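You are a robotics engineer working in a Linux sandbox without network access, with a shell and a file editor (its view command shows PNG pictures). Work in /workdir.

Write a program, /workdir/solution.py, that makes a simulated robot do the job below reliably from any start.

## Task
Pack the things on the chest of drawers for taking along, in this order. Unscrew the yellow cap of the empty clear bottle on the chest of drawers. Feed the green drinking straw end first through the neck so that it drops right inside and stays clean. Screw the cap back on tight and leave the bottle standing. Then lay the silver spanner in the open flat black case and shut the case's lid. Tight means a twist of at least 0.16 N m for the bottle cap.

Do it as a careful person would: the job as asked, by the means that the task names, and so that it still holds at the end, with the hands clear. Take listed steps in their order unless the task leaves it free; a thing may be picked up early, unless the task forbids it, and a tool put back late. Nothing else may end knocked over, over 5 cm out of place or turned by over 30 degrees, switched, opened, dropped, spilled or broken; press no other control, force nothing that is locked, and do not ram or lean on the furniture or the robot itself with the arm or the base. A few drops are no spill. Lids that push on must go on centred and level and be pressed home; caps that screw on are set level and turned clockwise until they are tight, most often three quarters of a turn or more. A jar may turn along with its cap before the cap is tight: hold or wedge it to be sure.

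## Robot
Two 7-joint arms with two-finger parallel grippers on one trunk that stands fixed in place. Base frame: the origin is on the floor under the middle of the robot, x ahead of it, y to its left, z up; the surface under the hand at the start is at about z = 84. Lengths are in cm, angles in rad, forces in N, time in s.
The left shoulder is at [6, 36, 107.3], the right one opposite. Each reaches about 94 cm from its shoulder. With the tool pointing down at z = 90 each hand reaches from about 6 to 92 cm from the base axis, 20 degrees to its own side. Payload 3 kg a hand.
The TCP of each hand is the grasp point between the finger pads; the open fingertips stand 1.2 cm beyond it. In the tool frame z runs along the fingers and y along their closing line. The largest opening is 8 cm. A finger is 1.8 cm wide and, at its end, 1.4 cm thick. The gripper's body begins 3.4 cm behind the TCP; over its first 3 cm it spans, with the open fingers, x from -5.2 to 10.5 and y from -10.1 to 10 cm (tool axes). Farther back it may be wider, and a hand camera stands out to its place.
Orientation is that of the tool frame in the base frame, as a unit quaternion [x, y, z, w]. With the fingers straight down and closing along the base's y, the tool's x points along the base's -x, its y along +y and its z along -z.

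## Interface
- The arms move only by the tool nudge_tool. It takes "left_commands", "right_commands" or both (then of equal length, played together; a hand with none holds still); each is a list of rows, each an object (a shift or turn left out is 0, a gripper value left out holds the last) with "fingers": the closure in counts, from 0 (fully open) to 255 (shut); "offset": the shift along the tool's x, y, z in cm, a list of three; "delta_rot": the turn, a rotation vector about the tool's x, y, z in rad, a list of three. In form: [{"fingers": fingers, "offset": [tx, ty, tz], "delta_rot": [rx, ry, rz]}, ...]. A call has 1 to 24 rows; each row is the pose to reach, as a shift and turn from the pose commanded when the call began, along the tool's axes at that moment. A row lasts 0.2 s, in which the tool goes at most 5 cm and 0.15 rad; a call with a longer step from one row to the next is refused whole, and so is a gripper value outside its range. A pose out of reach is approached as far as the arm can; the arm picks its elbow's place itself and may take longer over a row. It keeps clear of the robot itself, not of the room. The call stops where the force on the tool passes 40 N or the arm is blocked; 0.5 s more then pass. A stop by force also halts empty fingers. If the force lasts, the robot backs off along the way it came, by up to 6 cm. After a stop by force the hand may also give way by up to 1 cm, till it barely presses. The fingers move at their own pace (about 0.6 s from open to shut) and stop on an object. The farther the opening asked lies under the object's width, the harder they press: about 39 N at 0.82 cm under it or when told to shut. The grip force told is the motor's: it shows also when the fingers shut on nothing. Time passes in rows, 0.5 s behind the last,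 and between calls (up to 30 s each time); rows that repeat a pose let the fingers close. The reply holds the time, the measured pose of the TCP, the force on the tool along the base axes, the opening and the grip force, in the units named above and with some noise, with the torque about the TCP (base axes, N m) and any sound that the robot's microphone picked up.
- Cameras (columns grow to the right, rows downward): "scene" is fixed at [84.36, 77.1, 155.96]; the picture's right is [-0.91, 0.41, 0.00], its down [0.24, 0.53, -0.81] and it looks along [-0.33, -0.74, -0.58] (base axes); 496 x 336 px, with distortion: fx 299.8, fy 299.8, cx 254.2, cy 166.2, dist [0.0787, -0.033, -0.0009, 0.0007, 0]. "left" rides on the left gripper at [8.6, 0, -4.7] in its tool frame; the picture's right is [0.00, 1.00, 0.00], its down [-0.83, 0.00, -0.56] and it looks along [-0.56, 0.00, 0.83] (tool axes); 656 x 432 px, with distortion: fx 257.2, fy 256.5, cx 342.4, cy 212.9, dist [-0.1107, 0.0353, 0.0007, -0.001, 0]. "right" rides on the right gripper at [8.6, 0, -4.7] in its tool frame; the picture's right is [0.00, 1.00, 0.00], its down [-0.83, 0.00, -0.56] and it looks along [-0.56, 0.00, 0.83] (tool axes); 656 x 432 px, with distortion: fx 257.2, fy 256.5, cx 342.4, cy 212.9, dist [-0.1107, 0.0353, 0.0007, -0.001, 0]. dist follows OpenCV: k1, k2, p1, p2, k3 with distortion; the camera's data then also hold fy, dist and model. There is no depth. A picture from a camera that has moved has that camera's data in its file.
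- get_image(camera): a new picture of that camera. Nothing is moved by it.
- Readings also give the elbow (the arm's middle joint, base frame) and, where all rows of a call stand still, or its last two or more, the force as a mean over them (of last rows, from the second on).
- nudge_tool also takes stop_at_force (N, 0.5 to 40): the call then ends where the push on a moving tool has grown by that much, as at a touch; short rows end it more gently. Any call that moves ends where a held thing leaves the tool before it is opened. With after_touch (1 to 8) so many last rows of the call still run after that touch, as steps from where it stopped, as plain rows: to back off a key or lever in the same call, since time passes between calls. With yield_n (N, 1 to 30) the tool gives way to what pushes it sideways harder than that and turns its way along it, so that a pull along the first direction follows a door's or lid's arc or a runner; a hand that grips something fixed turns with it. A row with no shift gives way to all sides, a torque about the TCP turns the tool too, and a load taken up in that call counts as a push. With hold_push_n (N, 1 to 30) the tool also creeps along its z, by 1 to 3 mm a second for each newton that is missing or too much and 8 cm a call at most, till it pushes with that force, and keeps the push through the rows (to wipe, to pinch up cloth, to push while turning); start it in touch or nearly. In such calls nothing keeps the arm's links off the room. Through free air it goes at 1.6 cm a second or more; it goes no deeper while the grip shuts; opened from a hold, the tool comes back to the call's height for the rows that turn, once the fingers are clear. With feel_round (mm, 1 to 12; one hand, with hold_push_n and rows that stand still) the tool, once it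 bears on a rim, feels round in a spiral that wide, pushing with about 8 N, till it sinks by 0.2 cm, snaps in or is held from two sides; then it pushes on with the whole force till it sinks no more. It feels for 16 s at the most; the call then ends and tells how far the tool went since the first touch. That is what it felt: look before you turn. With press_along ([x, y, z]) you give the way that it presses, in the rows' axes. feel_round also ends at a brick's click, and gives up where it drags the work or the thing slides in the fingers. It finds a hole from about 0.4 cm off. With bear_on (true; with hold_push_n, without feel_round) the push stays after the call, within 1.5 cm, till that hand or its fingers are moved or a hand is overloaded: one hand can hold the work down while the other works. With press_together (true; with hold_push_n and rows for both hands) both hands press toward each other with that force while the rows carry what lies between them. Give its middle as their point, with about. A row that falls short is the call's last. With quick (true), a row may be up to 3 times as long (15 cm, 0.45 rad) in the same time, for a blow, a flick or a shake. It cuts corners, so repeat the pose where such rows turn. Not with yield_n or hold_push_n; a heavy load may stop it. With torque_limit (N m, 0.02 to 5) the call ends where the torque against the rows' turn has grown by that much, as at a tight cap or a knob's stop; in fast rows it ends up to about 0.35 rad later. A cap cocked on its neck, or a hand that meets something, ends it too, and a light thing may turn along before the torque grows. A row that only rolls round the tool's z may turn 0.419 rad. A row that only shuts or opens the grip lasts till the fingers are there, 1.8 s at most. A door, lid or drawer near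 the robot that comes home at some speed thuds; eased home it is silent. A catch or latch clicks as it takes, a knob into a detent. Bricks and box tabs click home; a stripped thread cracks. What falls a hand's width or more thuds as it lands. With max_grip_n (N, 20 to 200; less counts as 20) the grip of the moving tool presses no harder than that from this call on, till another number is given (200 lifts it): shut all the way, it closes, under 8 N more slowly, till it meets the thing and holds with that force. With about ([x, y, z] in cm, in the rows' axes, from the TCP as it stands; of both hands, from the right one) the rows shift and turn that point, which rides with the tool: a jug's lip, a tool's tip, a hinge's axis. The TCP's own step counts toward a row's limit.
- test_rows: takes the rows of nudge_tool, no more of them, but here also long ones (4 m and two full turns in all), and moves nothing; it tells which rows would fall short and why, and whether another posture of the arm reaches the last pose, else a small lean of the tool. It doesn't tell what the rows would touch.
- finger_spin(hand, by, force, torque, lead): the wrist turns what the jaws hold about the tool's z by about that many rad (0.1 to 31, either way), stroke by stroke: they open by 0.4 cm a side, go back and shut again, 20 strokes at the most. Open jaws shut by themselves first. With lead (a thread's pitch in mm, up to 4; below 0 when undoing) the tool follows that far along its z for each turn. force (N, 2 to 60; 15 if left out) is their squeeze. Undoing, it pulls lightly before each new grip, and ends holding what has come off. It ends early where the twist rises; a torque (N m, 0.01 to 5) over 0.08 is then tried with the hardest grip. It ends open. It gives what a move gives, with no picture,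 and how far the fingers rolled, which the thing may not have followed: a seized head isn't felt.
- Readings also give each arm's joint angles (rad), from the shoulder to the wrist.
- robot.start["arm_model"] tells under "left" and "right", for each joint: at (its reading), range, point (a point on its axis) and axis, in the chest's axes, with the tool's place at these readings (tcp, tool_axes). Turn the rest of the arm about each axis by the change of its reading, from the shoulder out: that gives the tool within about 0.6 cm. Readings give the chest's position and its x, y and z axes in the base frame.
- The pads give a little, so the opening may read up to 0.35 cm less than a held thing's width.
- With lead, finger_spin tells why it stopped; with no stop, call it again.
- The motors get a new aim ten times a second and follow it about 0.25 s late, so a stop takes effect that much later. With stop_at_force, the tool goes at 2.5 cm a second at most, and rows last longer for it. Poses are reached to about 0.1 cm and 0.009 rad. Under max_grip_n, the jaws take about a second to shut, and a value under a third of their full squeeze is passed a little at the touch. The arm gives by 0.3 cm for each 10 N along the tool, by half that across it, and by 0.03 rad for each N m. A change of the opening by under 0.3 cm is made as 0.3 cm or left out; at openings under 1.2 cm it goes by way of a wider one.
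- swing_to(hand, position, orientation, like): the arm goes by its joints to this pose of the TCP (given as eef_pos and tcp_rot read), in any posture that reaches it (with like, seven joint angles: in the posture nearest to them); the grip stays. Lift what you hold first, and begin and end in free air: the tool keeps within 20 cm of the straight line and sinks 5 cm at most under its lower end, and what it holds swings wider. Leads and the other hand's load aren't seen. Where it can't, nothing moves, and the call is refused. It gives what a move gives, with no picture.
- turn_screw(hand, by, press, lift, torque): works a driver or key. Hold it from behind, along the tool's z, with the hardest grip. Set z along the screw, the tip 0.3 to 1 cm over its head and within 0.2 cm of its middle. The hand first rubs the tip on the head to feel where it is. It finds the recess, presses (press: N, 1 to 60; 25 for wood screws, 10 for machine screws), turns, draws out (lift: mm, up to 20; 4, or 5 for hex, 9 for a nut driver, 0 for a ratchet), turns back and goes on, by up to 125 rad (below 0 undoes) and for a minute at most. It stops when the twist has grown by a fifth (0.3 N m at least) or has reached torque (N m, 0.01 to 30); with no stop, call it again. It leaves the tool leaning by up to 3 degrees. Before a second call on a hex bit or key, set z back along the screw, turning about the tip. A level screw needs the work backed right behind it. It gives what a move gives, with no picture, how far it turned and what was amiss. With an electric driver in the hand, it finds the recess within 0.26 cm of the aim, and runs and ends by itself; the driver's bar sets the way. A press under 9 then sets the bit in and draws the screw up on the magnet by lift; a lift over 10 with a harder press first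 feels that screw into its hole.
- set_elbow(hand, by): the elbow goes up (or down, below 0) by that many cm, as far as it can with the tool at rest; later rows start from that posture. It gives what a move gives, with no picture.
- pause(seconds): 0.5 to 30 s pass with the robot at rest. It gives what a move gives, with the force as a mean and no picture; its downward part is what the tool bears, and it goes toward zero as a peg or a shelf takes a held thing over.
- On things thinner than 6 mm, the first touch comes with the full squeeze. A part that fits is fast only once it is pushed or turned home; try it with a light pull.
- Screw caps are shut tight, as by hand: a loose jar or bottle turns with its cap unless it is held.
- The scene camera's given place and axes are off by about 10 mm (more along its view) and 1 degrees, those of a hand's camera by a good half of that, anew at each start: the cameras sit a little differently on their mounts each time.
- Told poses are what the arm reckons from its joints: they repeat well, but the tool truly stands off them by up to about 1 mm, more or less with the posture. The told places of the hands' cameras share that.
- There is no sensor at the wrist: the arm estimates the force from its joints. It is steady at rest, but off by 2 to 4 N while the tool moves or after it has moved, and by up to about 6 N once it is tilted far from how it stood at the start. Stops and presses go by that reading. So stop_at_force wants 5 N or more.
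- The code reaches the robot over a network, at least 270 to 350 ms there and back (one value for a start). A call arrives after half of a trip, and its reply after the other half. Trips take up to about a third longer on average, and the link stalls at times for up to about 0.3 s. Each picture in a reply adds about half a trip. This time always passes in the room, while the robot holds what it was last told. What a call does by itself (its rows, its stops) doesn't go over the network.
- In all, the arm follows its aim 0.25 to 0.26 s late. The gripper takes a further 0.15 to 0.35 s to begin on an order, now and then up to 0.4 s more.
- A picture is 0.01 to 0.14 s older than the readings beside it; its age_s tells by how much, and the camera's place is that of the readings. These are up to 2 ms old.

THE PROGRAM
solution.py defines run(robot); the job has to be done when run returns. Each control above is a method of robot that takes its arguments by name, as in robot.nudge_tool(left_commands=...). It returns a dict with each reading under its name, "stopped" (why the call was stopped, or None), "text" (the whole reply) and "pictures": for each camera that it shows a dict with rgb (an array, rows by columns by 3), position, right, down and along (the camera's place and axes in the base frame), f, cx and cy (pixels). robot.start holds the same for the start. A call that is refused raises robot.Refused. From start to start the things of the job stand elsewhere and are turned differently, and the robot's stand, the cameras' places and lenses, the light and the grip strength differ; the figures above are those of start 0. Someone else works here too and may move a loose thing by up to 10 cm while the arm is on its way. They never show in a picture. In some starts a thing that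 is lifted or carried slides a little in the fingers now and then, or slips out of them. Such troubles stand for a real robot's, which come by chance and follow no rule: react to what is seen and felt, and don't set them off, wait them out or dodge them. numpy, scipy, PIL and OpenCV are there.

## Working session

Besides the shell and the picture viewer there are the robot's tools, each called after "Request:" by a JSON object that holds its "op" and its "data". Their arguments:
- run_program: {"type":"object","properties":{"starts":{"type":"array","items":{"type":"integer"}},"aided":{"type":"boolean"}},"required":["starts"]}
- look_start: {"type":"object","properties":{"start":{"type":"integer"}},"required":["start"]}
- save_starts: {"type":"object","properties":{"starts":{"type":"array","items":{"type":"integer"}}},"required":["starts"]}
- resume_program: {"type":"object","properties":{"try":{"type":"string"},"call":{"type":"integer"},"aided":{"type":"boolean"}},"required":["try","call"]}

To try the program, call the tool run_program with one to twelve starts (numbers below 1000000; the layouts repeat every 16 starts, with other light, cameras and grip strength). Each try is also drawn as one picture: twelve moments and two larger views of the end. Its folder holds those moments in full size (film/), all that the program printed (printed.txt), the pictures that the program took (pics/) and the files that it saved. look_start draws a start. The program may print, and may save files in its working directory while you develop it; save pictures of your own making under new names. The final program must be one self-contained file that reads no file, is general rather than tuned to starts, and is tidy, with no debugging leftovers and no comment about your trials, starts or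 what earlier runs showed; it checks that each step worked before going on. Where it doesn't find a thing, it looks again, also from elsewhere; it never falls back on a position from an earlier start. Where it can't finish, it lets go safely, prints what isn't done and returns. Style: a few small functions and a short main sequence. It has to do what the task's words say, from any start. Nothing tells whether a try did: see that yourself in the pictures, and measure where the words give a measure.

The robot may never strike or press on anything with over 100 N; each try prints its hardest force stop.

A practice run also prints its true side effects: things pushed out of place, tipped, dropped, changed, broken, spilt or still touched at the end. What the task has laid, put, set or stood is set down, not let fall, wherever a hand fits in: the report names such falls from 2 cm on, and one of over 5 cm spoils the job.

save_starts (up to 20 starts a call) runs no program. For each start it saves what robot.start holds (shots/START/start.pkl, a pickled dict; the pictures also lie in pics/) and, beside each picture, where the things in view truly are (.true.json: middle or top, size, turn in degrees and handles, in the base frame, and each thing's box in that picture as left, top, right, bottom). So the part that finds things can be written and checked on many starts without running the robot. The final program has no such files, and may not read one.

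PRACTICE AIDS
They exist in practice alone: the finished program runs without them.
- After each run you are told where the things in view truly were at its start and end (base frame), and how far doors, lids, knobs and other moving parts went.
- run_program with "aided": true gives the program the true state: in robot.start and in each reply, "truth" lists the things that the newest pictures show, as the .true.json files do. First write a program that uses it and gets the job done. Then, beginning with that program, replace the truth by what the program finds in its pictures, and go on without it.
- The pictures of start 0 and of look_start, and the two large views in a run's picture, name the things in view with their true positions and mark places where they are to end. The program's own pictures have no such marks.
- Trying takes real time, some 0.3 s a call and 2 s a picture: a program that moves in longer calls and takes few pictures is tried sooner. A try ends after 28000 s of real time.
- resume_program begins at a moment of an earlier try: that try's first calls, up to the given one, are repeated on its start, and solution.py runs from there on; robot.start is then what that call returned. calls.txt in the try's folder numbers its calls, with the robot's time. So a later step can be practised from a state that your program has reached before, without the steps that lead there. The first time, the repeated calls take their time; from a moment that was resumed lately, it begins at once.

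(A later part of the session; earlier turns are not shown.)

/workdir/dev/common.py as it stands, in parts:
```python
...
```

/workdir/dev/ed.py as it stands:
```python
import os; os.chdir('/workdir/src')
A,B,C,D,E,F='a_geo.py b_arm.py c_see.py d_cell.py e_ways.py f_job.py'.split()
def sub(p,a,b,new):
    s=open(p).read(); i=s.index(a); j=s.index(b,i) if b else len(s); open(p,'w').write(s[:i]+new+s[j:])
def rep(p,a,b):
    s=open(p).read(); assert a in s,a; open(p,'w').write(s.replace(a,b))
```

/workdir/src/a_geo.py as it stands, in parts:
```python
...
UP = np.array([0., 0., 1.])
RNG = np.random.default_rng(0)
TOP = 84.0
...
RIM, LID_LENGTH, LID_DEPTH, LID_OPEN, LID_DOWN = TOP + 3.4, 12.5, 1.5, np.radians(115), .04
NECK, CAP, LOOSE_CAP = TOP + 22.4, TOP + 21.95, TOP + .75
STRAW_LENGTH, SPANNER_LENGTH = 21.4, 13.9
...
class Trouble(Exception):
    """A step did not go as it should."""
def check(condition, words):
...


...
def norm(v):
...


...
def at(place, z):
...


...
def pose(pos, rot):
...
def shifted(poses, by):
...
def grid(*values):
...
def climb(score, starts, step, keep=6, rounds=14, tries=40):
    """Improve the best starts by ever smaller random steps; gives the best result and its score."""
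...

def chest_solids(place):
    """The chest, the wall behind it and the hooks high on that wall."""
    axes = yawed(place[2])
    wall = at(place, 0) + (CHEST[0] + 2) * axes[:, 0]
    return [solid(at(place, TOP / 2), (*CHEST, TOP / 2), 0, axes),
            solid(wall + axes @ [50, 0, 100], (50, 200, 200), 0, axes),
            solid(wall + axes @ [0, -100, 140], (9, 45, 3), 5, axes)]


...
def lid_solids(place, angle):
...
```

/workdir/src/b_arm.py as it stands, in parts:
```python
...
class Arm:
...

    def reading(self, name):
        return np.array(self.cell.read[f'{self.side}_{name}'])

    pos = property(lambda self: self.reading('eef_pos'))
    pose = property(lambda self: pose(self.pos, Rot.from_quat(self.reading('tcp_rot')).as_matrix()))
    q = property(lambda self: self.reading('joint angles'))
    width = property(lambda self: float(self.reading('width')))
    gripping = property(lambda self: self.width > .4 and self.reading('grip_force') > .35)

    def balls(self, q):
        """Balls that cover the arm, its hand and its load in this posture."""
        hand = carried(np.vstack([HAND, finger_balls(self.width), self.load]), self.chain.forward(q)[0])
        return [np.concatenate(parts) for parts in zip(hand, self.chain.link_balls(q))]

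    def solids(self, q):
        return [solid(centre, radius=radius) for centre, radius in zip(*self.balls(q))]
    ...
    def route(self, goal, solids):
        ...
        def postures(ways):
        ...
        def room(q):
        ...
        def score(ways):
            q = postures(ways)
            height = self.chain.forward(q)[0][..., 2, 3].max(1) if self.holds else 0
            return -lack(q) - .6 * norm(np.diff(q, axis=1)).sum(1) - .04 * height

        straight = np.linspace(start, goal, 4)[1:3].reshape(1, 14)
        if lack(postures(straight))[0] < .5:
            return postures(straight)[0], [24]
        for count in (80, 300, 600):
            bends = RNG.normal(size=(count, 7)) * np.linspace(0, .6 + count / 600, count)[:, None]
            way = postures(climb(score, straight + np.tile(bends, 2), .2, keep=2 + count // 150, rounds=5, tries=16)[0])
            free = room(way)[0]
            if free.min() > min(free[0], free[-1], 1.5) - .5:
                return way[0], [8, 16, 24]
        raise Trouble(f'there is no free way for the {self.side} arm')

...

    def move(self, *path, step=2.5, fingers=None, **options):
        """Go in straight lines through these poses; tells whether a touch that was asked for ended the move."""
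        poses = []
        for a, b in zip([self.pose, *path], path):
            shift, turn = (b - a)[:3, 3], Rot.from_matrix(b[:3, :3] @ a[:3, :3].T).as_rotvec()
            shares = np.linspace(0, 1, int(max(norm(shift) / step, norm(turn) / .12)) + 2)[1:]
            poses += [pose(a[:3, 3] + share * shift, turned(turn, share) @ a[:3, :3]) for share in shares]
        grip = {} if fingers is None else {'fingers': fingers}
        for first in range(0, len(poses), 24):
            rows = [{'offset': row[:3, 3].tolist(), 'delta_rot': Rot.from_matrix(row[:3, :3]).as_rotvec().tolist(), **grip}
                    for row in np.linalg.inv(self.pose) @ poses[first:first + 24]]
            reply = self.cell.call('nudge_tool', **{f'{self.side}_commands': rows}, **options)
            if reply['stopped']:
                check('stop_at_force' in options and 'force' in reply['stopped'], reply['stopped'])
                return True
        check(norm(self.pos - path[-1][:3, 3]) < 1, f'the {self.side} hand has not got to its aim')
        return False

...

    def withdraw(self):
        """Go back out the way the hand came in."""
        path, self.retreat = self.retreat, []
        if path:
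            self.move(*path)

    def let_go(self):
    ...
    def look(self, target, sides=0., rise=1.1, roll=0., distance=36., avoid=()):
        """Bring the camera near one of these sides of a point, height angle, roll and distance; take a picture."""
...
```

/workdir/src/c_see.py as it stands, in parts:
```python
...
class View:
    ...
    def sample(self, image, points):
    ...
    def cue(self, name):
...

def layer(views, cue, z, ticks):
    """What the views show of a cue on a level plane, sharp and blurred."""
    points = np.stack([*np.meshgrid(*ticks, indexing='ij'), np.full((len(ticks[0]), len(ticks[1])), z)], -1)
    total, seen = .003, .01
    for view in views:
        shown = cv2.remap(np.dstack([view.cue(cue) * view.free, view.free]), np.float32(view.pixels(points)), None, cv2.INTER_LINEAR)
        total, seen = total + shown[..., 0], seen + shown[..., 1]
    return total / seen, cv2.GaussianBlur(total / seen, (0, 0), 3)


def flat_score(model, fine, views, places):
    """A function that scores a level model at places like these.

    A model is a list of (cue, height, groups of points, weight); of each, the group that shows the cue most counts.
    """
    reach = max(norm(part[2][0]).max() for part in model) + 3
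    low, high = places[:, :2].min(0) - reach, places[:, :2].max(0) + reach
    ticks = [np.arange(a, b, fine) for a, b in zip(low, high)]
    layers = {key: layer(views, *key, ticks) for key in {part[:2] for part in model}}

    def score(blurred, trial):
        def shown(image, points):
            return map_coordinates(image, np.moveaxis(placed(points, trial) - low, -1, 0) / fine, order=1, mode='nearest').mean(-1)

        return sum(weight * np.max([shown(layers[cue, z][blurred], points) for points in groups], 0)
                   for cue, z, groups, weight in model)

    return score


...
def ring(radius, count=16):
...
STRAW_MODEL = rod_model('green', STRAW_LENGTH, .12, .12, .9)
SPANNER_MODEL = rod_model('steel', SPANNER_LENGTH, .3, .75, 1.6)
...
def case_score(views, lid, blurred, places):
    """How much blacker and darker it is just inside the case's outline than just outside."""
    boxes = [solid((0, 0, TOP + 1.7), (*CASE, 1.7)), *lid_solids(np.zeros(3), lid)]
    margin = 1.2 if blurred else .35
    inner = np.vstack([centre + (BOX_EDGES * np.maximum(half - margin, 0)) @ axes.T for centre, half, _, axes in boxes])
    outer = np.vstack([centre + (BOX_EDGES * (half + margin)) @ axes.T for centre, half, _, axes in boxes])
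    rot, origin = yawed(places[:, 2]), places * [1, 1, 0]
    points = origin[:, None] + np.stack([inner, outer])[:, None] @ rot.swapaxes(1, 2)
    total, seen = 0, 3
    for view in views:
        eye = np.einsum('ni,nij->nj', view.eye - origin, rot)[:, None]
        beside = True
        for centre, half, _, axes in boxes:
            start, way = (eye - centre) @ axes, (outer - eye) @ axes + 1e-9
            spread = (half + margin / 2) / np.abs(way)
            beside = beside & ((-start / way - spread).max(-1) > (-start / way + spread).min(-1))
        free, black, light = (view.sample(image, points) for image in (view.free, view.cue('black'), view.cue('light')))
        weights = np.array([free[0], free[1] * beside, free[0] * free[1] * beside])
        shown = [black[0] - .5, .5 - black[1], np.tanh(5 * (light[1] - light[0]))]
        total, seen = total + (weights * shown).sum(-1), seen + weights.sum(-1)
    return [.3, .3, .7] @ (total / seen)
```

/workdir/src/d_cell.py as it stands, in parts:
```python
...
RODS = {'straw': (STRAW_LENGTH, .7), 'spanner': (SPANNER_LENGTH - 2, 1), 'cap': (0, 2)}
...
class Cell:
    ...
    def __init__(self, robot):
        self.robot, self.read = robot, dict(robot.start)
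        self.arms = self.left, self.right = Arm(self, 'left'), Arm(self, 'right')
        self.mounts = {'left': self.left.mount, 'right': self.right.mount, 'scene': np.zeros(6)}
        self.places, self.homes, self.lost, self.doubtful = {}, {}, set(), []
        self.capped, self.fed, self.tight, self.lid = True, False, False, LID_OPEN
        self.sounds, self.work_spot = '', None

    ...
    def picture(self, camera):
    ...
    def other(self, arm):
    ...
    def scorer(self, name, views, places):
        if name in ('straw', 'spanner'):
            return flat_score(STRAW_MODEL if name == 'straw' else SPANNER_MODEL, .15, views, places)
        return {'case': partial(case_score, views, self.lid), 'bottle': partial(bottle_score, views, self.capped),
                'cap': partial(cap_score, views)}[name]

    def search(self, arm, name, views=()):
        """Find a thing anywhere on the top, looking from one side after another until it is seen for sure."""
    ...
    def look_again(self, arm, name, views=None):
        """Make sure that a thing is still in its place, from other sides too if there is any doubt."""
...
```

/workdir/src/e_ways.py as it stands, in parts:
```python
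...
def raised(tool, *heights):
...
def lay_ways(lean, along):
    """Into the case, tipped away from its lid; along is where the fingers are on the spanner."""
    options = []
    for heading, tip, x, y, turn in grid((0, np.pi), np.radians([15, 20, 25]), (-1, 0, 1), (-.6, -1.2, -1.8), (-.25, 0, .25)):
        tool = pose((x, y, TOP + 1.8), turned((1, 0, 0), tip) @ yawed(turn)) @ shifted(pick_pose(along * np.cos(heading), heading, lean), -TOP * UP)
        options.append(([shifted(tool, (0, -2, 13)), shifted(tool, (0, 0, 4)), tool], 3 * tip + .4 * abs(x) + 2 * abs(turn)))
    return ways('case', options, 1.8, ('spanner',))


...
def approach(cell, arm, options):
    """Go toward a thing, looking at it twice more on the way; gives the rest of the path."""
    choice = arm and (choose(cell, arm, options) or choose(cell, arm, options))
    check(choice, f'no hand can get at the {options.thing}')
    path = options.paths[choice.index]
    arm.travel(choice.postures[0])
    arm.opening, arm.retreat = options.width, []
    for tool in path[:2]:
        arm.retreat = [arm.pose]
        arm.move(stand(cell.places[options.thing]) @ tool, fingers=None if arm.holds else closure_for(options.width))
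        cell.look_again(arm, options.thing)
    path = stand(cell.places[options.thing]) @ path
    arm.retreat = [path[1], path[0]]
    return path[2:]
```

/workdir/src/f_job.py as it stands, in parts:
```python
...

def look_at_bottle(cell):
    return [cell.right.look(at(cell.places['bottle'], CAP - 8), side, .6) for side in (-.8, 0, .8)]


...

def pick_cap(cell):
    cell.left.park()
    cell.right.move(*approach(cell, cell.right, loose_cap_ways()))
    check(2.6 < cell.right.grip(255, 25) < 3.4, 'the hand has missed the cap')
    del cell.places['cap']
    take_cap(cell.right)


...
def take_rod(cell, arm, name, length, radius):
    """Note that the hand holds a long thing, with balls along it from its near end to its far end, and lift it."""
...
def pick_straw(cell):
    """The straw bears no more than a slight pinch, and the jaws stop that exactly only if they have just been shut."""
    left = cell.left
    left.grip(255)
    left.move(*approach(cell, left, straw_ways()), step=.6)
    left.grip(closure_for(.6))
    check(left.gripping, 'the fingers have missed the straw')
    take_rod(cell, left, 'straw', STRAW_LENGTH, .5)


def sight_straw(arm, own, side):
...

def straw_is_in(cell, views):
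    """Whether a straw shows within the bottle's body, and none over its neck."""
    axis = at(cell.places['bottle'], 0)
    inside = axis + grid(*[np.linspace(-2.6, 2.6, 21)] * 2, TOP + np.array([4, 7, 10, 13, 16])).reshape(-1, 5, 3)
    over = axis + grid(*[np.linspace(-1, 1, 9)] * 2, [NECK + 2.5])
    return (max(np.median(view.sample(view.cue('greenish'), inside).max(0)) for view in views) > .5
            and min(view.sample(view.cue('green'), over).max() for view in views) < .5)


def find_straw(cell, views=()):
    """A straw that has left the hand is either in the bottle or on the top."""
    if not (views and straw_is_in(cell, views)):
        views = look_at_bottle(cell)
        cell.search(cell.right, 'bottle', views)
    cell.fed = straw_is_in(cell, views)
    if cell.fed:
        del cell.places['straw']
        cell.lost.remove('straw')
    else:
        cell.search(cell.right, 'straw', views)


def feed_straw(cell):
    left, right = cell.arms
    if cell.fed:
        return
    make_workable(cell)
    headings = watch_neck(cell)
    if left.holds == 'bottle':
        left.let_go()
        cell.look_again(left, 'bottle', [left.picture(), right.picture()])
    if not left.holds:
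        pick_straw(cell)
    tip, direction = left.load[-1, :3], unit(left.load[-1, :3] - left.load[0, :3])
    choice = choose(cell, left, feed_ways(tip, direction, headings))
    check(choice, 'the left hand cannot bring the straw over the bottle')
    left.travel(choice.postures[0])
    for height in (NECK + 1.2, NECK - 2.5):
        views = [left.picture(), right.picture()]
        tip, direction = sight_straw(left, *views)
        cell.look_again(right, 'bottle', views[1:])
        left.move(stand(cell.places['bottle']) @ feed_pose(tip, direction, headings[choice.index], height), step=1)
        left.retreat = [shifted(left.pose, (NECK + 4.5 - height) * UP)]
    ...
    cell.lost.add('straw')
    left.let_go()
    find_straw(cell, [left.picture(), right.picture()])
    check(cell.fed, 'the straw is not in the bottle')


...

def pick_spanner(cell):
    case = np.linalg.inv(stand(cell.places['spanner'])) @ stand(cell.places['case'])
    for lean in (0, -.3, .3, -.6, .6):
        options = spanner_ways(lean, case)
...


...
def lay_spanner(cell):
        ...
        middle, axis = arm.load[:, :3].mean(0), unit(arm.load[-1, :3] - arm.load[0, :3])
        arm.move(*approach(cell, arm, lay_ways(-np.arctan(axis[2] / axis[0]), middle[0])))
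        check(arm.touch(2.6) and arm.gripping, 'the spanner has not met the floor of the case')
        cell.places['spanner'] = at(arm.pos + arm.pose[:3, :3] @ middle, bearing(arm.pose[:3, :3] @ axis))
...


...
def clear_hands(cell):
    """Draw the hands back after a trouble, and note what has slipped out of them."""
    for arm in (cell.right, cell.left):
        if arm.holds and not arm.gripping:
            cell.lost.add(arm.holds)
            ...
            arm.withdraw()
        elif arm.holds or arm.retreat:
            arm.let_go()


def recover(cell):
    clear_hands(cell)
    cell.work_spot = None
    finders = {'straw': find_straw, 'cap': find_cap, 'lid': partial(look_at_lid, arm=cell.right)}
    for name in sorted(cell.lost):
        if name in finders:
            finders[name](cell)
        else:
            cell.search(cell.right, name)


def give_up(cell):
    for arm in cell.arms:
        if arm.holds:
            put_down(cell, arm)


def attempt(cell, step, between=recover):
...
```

View /workdir/dev/s.png

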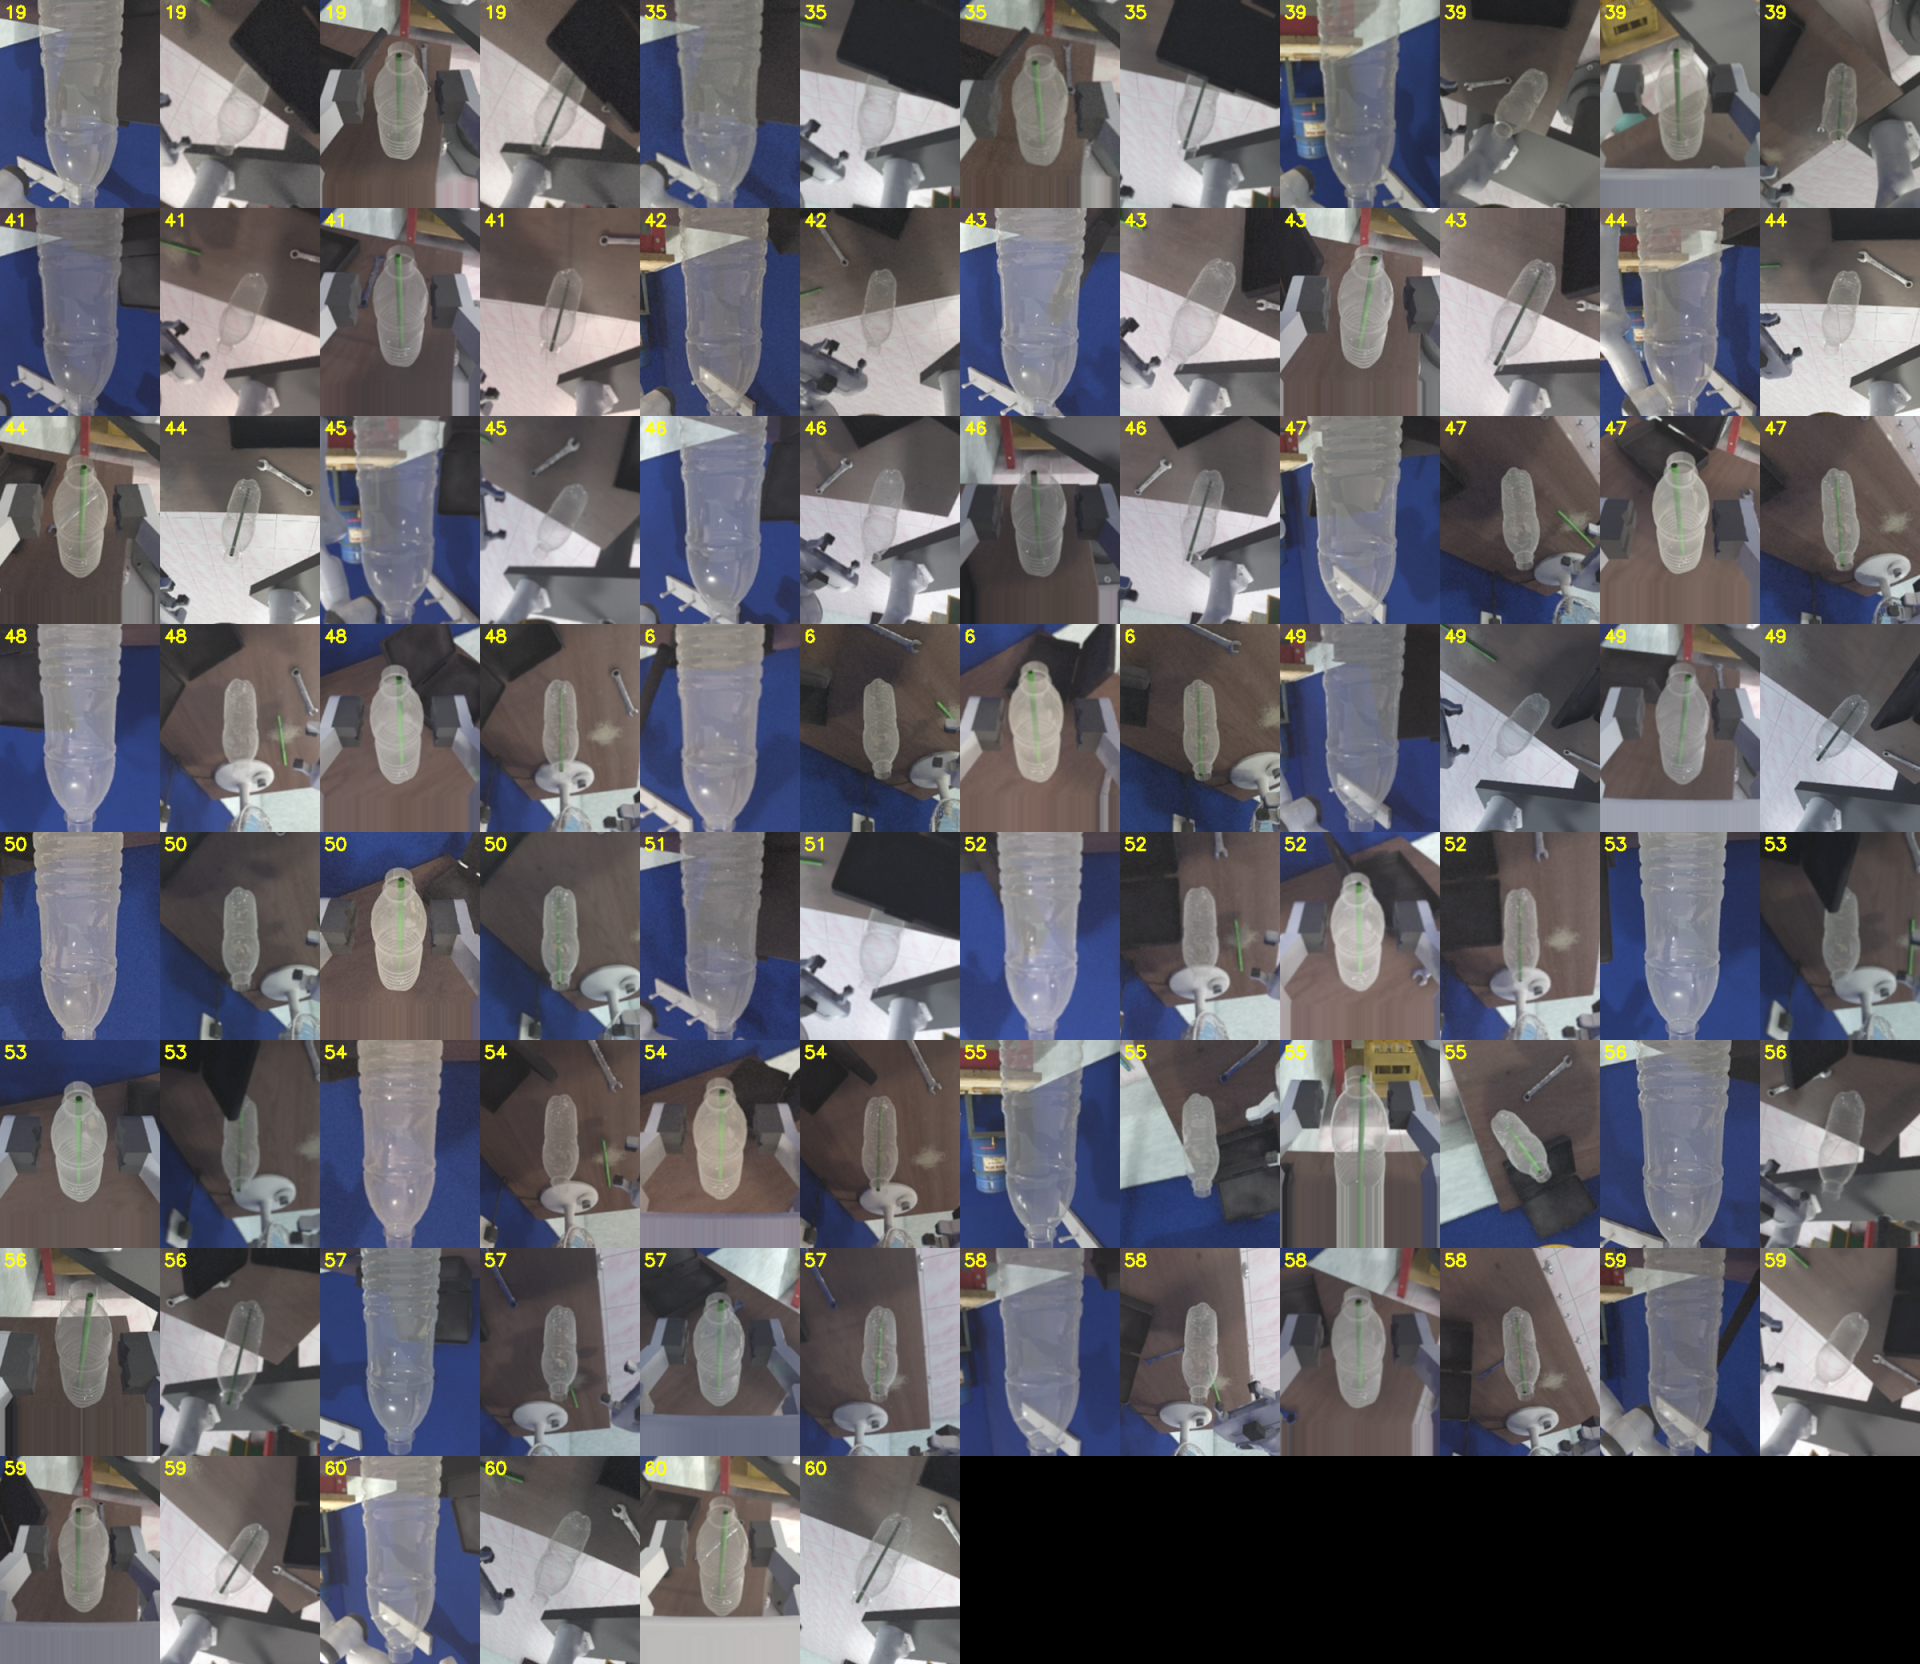

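```bash
cd /workdir/dev && cp -r ../src /tmp/src_035 && python - <<'E'
from ed import *
# --- sight lines
rep(A,'''def chest_solids(place):''','''def in_sight(eye, points, boxes, margin=0.):
    """Whether the lines from an eye through the points pass beside the boxes."""
    beside = True
    for centre, half, _, axes in boxes:
        start, way = (eye - centre) @ axes, (points - eye) @ axes + 1e-9
        spread = (half + margin) / np.abs(way)
        beside = beside & ((-start / way - spread).max(-1) > (-start / way + spread).min(-1))
    return beside


def chest_solids(place):''')
sub(C,"        eye = np.einsum('ni,nij->nj', view.eye - origin, rot)[:, None]","        free, black, light","""        beside = in_sight(np.einsum('ni,nij->nj', view.eye - origin, rot)[:, None], outer, boxes, margin / 2)
""")
rep(C,"def layer(views, cue, z, ticks):","def layer(views, cue, z, ticks, screens):")
rep(C,'''        total, seen = total + shown[..., 0], seen + shown[..., 1]
''','''        visible = in_sight(view.eye, points, screens)
        total, seen = total + visible * shown[..., 0], seen + visible * shown[..., 1]
''')
rep(C,'''def flat_score(model, fine, views, places):
    """A function that scores a level model at places like these.
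''','''def flat_score(model, fine, views, places, screens=()):
    """A function that scores a level model at places like these, leaving out what the screens hide.
''')
rep(D,'''            return flat_score(STRAW_MODEL if name == 'straw' else SPANNER_MODEL, .15, views, places)
''','''            lid = lid_solids(self.places['case'], self.lid)
            return flat_score(STRAW_MODEL if name == 'straw' else SPANNER_MODEL, .15, views, places, lid)
''')
# --- is it still held
rep(B,"self.reading('grip_force') > .35)","self.reading('grip_force') > 5)")
rep(B,'''    def withdraw(self):
        """Go back out the way the hand came in."""
        path, self.retreat = self.retreat, []
        if path:
            self.move(*path)
''','''    def has_load(self):
        """Whether the thing is still in the hand; the pinch on a straw is too slight to be felt, so that is looked at."""
        if self.holds != 'straw':
            return self.gripping
        view, points = self.picture(), grid((-2, -1.5, 1.2, 1.6, 2), np.arange(-20, 21) * .05, [.85], [1]) @ self.pose[:3].T
        return .05 * view.sample(view.cue('greenish'), points.reshape(5, -1, 3)).sum(1).max() > .45

    def withdraw(self):
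        """Go back out the way the hand came in."""
        path, self.retreat = self.retreat, []
        if path:
            self.move(*path, within=5)
''')
rep(B,"def move(self, *path, step=2.5, fingers=None, **options):","def move(self, *path, step=2.5, within=1., fingers=None, **options):")
rep(B,"""        check(norm(self.pos - path[-1][:3, 3]) < 1, f'the {self.side} hand has not got to its aim')
""","""        check(norm(self.pos - path[-1][:3, 3]) < within, f'the {self.side} hand has not got to its aim')
        check(self.holds in (None, 'straw') or self.gripping, f'the {self.holds} has slipped out of the hand')
""")
rep(F,'''    check(left.gripping, 'the fingers have missed the straw')
    take_rod(cell, left, 'straw', STRAW_LENGTH, .5)
''','''    take_rod(cell, left, 'straw', STRAW_LENGTH, .5)
    check(left.has_load(), 'the fingers have missed the straw')
''')
sub(F,"        if arm.holds and not arm.gripping:","        elif arm.holds or arm.retreat","""        held = arm.holds and arm.has_load()
        if arm.holds and not held:
            cell.lost.add(arm.holds)
        if arm.holds in RODS and held:
            arm.withdraw()
""")
# --- straw in the bottle
sub(F,"def straw_is_in","def feed_straw",'''def straw_is_in(cell, views):
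    """Whether a green line runs from the bottle's floor to its neck, and none shows over the neck."""
    axis, bore = at(cell.places['bottle'], 0), grid(*[np.linspace(-1, 1, 9)] * 2, [NECK - 1])
    feet = np.insert(ring(2.4, 48), 2, TOP + .5, axis=1)[:, None]
    lines = axis + np.linspace(feet, bore, 14)[2:12]
    return (max(np.ptp(view.sample(view.cue('greenish'), lines).mean(0)) for view in views) > .7
            and min(view.sample(view.cue('green'), axis + bore + 3.5 * UP).max() for view in views) < .5)


def find_straw(cell, arm, views=()):
    """A straw that has left the hand is either in the bottle or on the top."""
    if not (views and straw_is_in(cell, views)):
        views = look_at_bottle(cell, arm)
        cell.search(arm, 'bottle', views)
    cell.fed = straw_is_in(cell, views)
    if cell.fed:
        del cell.places['straw']
        cell.lost.remove('straw')
    else:
        cell.search(arm, 'straw', views)


''')
rep(F,"find_straw(cell, [left.picture(), right.picture()])","find_straw(cell, left, [left.picture(), right.picture()])")
sub(F,"def look_at_bottle","def pick_cap",'''def look_at_bottle(cell, arm):
    return [arm.look(at(cell.places['bottle'], CAP - 8), side, .6) for side in (-.8, 0, .8)]


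def find_cap(cell, arm):
    """A cap that has left the hand is either on the neck or on the top."""
    views, top = look_at_bottle(cell, arm), at(cell.places['bottle'], CAP + .3)[None]
    cell.capped = np.median([view.sample(view.cue('yellow'), top) for view in views]) > .5
    cell.places.pop('cap', None)
    if cell.capped:
        cell.lost.remove('cap')
    else:
        cell.search(arm, 'cap', views)


''')
sub(F,"def recover","def give_up",'''def recover(cell):
    """Find what has got lost, with the two hands' cameras taking turns."""
    clear_hands(cell)
    cell.work_spot = None
    if not cell.lost:
        return
    cell.seeker = cell.other(cell.seeker)
    arm = cell.other(cell.seeker) if cell.seeker.holds in ('straw', 'spanner') else cell.seeker
    finders = {'straw': find_straw, 'cap': find_cap, 'lid': look_at_lid}
    for name in sorted(cell.lost):
        if name in finders:
            finders[name](cell, arm)
        else:
            cell.search(arm, name)


''')
rep(D,"self.sounds, self.work_spot = '', None","self.sounds, self.work_spot, self.seeker = '', None, self.right")
rep(E,'''    check(choice, f'no hand can get at the {options.thing}')
''','''    if not choice:
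        cell.lost.add(options.thing)
        raise Trouble(f'no hand can get at the {options.thing}')
''')
E
cat t_carry.py fake.py
```

```text
from logs import *
from fake import *
import time
def mk(n,jit=0,rng=None):
    f=Fake(n,Chain); cell=Cell(f); cell.places=true_places(f.T); cell.look_again=lambda *a,**k:None
    return f,cell
if __name__=='__main__':
  for n in range(16):
    out=[]
    for rep in range(2):
        f,cell=mk(n); del cell.places['straw']; t0=time.time()
        tracks=[]
        old=Arm.route
        def route(self,goal,solids):
            r=old(self,goal,solids)
            if self.holds: tracks.append(self.chain.forward(r[0])[0][:,:3,3])
            return r
        Arm.route=route; g=Arm.grip
        def grip(self,c,force=200):
            g(self,225 if c==255 else c); return self.width
        Arm.grip=grip
        try:
            arm=pick_spanner(cell); q0=arm.q; T0=f.t
            middle, axis = arm.load[:, :3].mean(0), unit(arm.load[-1, :3] - arm.load[0, :3])
            approach(cell, arm, lay_ways(-np.arctan(axis[2] / axis[0]), middle[0]))
            p=np.vstack(tracks)
            out.append(f"{arm.side[0]} along{middle[0]:.1f} lean{axis[2]:.1f} zmax{p[:,2].max():.0f} len{norm(np.diff(p,axis=0)).sum():.0f} over{cell.overhang(p,0).max():.0f} dq{np.abs(arm.q-q0).sum():.1f} cpu{time.time()-t0:.0f}")
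        except Trouble as e: out.append(str(e))
        Arm.route=old; Arm.grip=g
    print(n,' | '.join(out),flush=True)
"""Kinematic stand-in for the robot, for checking the planner offline."""
import sys; sys.path.insert(0,'/workdir/dev')
from common import load
import numpy as np
from scipy.spatial.transform import Rotation as Rot
class Fake:
    class Refused(Exception): pass
    def __init__(s,n,Chain):
        s.start,s.T=load(n); s.ch={k:Chain(s.start['arm_model'][k],np.array(s.start['chest position'])) for k in('left','right')}
        s.q={k:np.array(s.start[k+'_joint angles']) for k in s.ch}; s.w={k:8. for k in s.ch}; s.t=0; s.swings=0; s.hook=None
    def reply(s,**kw):
        r=dict(t=round(s.t,1),stopped=None,text='',pictures=s.start['pictures'])
        for k in s.ch:
            M=s.ch[k].forward(s.q[k])[0]; p,R=M[:3,3],M[:3,:3]
            r.update({k+'_eef_pos':p.round(2).tolist(),k+'_tcp_rot':Rot.from_matrix(R).as_quat().tolist(),k+'_joint angles':s.q[k].tolist(),k+'_width':s.w[k],k+'_grip_force':0,k+'_wrist_force':[0,0,0]})
        r.update(kw); return r
    def get_image(s,camera): s.t+=.5; return s.reply()
    def swing_to(s,hand,position,orientation,like): s.q[hand]=np.array(like); s.t+=2.2; s.swings+=1; return s.reply()
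    def nudge_tool(s,left_commands=None,right_commands=None,**kw):
        k='left' if left_commands else 'right'; rows=left_commands or right_commands; M=s.ch[k].forward(s.q[k])[0]; p,R=M[:3,3],M[:3,:3]
        for row in rows:
            D=np.eye(4); D[:3,3]=row.get('offset',[0,0,0]); D[:3,:3]=Rot.from_rotvec(row.get('delta_rot',[0,0,0])).as_matrix(); q,ok=s.ch[k].inverse(M@D,s.q[k][None],10,.02)
            if not ok[0]: print('      (row short)',k,p.round())
            s.q[k]=q[0]; s.t+=.2
            if 'fingers' in row: s.w[k]=8*(1-row['fingers']/255)
        s.t+=.8; return s.reply()

def true_places(T):
    a=np.radians(T['drinking straw']['yaw']-180); u=np.array([np.cos(a),np.sin(a)]); v=np.array([-u[1],u[0]]); o=np.array(T['drinking straw']['centre'][:2])
    c=T['tool case']; P=lambda x,y:np.r_[x.get('top',x.get('centre'))[:2],y]
    return dict(chest=np.r_[o+10.9*u-10.2*v,a],fan=np.r_[o+13.6*u+13.1*v,a],bottle=P(T['empty bottle'],0),straw=np.r_[o,a+np.pi/2],spanner=P(T['spanner'],np.radians(T['spanner']['yaw'])),case=P(c,np.radians(c['yaw'])))
```

```bash
cd /workdir/dev && python - <<'E'
from ed import *
rep(E,'''"""Into the case, tipped away from its lid; along is where the fingers are on the spanner."""''','''"""Low over the rim into the case, tipped away from its lid, and out again; along is where the fingers are on the spanner."""''')
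rep(E,"[shifted(tool, (0, -2, 13)), shifted(tool, (0, 0, 4)), tool]","raised(tool, 3.2, 2.8, 0, 4) + [shifted(tool, (0, -2, 13))]")
rep(F,'''        arm.move(*approach(cell, arm, lay_ways(-np.arctan(axis[2] / axis[0]), middle[0])))
''','''        inside, *arm.retreat = approach(cell, arm, lay_ways(-np.arctan(axis[2] / axis[0]), middle[0]))
        arm.move(inside)
''')
rep(F,'''def pick_spanner(cell):
''','''def pick_spanner(cell):
    cell.look_again(cell.right, 'case', [cell.right.look(at(cell.places['case'], RIM))])
''')
E
sed -i 's/approach(cell, arm, lay_ways(-np.arctan(axis\[2\] \/ axis\[0\]), middle\[0\]))/approach(cell, arm, lay_ways(-np.arctan(axis[2] \/ axis[0]), middle[0])); c=cell.places["case"]/; s/out.append(f"{arm.side\[0\]} along/out.append(f"zin{p[(np.abs((p-c)[:,:2]@yawed(c[2])[:2,:2])<[4,5]).all(1),2].max()-85.2:.1f} {arm.side[0]} along/' t_carry.py && time python t_carry.py
```

```text
0 the spanner has slipped out of the hand | the spanner has slipped out of the hand
1 the spanner has slipped out of the hand | the spanner has slipped out of the hand
2 the spanner has slipped out of the hand | the spanner has slipped out of the hand
3 the spanner has slipped out of the hand | the spanner has slipped out of the hand
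4 the spanner has slipped out of the hand | the spanner has slipped out of the hand
5 the spanner has slipped out of the hand | the spanner has slipped out of the hand
6 the spanner has slipped out of the hand | the spanner has slipped out of the hand
7 the spanner has slipped out of the hand | the spanner has slipped out of the hand
8 the spanner has slipped out of the hand | the spanner has slipped out of the hand
9 the spanner has slipped out of the hand | the spanner has slipped out of the hand
10 the spanner has slipped out of the hand | the spanner has slipped out of the hand
11 the spanner has slipped out of the hand | the spanner has slipped out of the hand
12 the spanner has slipped out of the hand | the spanner has slipped out of the hand
13 the spanner has slipped out of the hand | the spanner has slipped out of the hand
14 the spanner has slipped out of the hand | the spanner has slipped out of the hand
15 the spanner has slipped out of the hand | the spanner has slipped out of the hand
real	0m29.800s
user	0m33.143s
sys	0m0.168s
```

```bash
cd /workdir/dev && sed -i "s/_grip_force':0/_grip_force':30/" fake.py && time python t_carry.py
```

```text
0 zin11.8 r along0.0 lean0.0 zmax118 len68 over0 dq2.9 cpu3 | zin8.8 r along0.0 lean0.0 zmax107 len44 over0 dq2.9 cpu3
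1 zin5.6 r along0.0 lean0.0 zmax93 len21 over0 dq2.4 cpu1 | zin5.7 r along0.0 lean0.0 zmax93 len21 over0 dq2.4 cpu1
2 zin9.2 r along0.0 lean0.0 zmax94 len27 over0 dq1.4 cpu2 | zin6.2 r along-0.0 lean0.0 zmax101 len36 over0 dq1.4 cpu2
3 zin31.9 r along-0.0 lean0.0 zmax117 len69 over0 dq2.1 cpu2 | zin21.3 r along-0.0 lean0.0 zmax106 len43 over0 dq2.3 cpu2
4 zin10.2 r along0.0 lean0.0 zmax96 len22 over0 dq2.3 cpu2 | zin6.6 r along0.0 lean0.0 zmax94 len17 over0 dq2.3 cpu2
5 zin12.3 r along0.0 lean0.0 zmax112 len53 over0 dq1.6 cpu2 | zin11.2 r along1.5 lean0.0 zmax117 len71 over0 dq1.6 cpu2
6 zin11.3 r along-0.0 lean0.0 zmax118 len65 over0 dq1.9 cpu2 | zin8.8 r along-0.0 lean0.0 zmax110 len61 over0 dq1.9 cpu2
7 zin5.5 r along-1.5 lean0.0 zmax93 len20 over0 dq1.0 cpu1 | zin5.4 r along-1.5 lean0.0 zmax93 len20 over0 dq1.0 cpu1
8 zin22.8 r along0.0 lean0.0 zmax108 len54 over0 dq3.0 cpu3 | zin13.4 r along0.0 lean0.0 zmax129 len94 over0 dq3.0 cpu3
9 zin5.8 r along0.0 lean0.0 zmax93 len11 over0 dq1.3 cpu1 | zin5.9 r along0.0 lean0.0 zmax93 len11 over0 dq1.3 cpu1
10 zin9.4 r along-0.0 lean0.0 zmax112 len51 over0 dq2.9 cpu2 | zin15.4 r along-0.0 lean0.0 zmax112 len50 over0 dq2.9 cpu2
11 zin10.8 r along-0.0 lean0.0 zmax115 len63 over0 dq3.8 cpu2 | zin8.2 r along-0.0 lean0.0 zmax113 len62 over0 dq3.8 cpu2
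12 zin5.8 r along-0.0 lean0.0 zmax93 len12 over0 dq1.3 cpu1 | zin5.9 r along-0.0 lean0.0 zmax93 len12 over0 dq1.3 cpu1
13 zin6.7 r along0.0 lean0.0 zmax99 len30 over0 dq1.5 cpu2 | zin5.4 r along0.0 lean0.0 zmax93 len20 over0 dq1.8 cpu1
14 zin6.7 r along-0.0 lean0.0 zmax94 len23 over0 dq2.2 cpu2 | zin6.3 r along-0.0 lean0.0 zmax94 len24 over0 dq2.3 cpu2
15 zin5.5 r along0.0 lean0.0 zmax93 len25 over0 dq2.5 cpu1 | zin5.5 r along0.0 lean0.0 zmax93 len25 over0 dq2.5 cpu1
real	1m1.094s
user	1m4.467s
sys	0m0.132s
```

```bash
cd /workdir/dev && python - <<'E'
from ed import *
sub(B,"        for count in (80, 300, 600):","            free = room(way)[0]",'''        for effort in (4, 6, 8) if self.holds in ('straw', 'spanner') else (1, 4, 8):
            bends = RNG.normal(size=(80 * effort, 7)) * np.linspace(0, .6 + effort / 8, 80 * effort)[:, None]
            way = postures(climb(score, straight + np.tile(bends, 2), .2, keep=2 + effort // 2, rounds=4 + effort, tries=8 + 8 * effort)[0])
''')
rep(B,"- .04 * height","- .08 * height")
E
time python t_carry.py
```

```text
0 zin5.6 r along0.0 lean0.0 zmax96 len40 over0 dq2.9 cpu10 | zin9.6 r along0.0 lean0.0 zmax95 len38 over0 dq3.0 cpu10
1 zin5.6 r along0.0 lean0.0 zmax93 len21 over0 dq2.3 cpu1 | zin5.6 r along0.0 lean0.0 zmax93 len21 over0 dq2.4 cpu1
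2 zin5.7 r along-0.0 lean0.0 zmax93 len30 over0 dq1.4 cpu9 | zin6.7 r along-0.0 lean0.0 zmax93 len28 over0 dq1.4 cpu9
3 zin11.6 r along-0.0 lean0.0 zmax104 len42 over0 dq2.2 cpu9 | zin8.9 r along-0.0 lean0.0 zmax101 len38 over0 dq2.3 cpu9
4 zin7.1 r along0.0 lean0.0 zmax93 len23 over0 dq2.3 cpu9 | zin7.0 r along0.0 lean0.0 zmax93 len19 over0 dq2.3 cpu9
5 zin15.6 r along0.0 lean0.0 zmax104 len42 over0 dq1.5 cpu8 | zin18.1 r along0.0 lean0.0 zmax103 len48 over0 dq1.5 cpu8
6 zin16.1 r along-0.0 lean0.0 zmax104 len49 over0 dq1.9 cpu8 | zin7.8 r along-0.0 lean0.0 zmax102 len49 over0 dq1.9 cpu8
7 zin5.4 r along-1.5 lean0.0 zmax93 len20 over0 dq1.0 cpu1 | zin5.4 r along-1.5 lean0.0 zmax93 len20 over0 dq1.0 cpu1
8 zin7.7 r along0.0 lean0.0 zmax99 len47 over0 dq3.0 cpu10 | zin5.9 r along0.0 lean0.0 zmax100 len47 over0 dq3.0 cpu9
9 zin5.9 r along0.0 lean0.0 zmax93 len11 over0 dq1.3 cpu1 | zin5.9 r along0.0 lean0.0 zmax93 len11 over0 dq1.3 cpu1
10 zin7.4 r along-0.0 lean0.0 zmax103 len46 over0 dq2.9 cpu8 | zin7.8 r along-0.0 lean0.0 zmax104 len41 over0 dq3.6 cpu8
11 zin17.4 r along-0.0 lean0.0 zmax103 len53 over0 dq3.8 cpu8 | zin18.0 r along-0.0 lean0.0 zmax103 len48 over0 dq3.8 cpu8
12 zin5.9 r along-0.0 lean0.0 zmax93 len12 over0 dq1.3 cpu1 | zin5.9 r along-0.0 lean0.0 zmax93 len12 over0 dq1.3 cpu1
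13 zin6.8 r along0.0 lean0.0 zmax93 len22 over0 dq1.7 cpu9 | zin5.4 r along0.0 lean0.0 zmax93 len20 over0 dq1.8 cpu1
14 zin6.1 r along-0.0 lean0.0 zmax93 len24 over0 dq2.1 cpu9 | zin7.0 r along-0.0 lean0.0 zmax93 len21 over0 dq2.1 cpu9
15 zin5.5 r along0.0 lean0.0 zmax93 len25 over0 dq2.5 cpu1 | zin5.5 r along0.0 lean0.0 zmax93 len25 over0 dq2.5 cpu1
real	3m17.015s
user	3m20.234s
sys	0m0.234s
```

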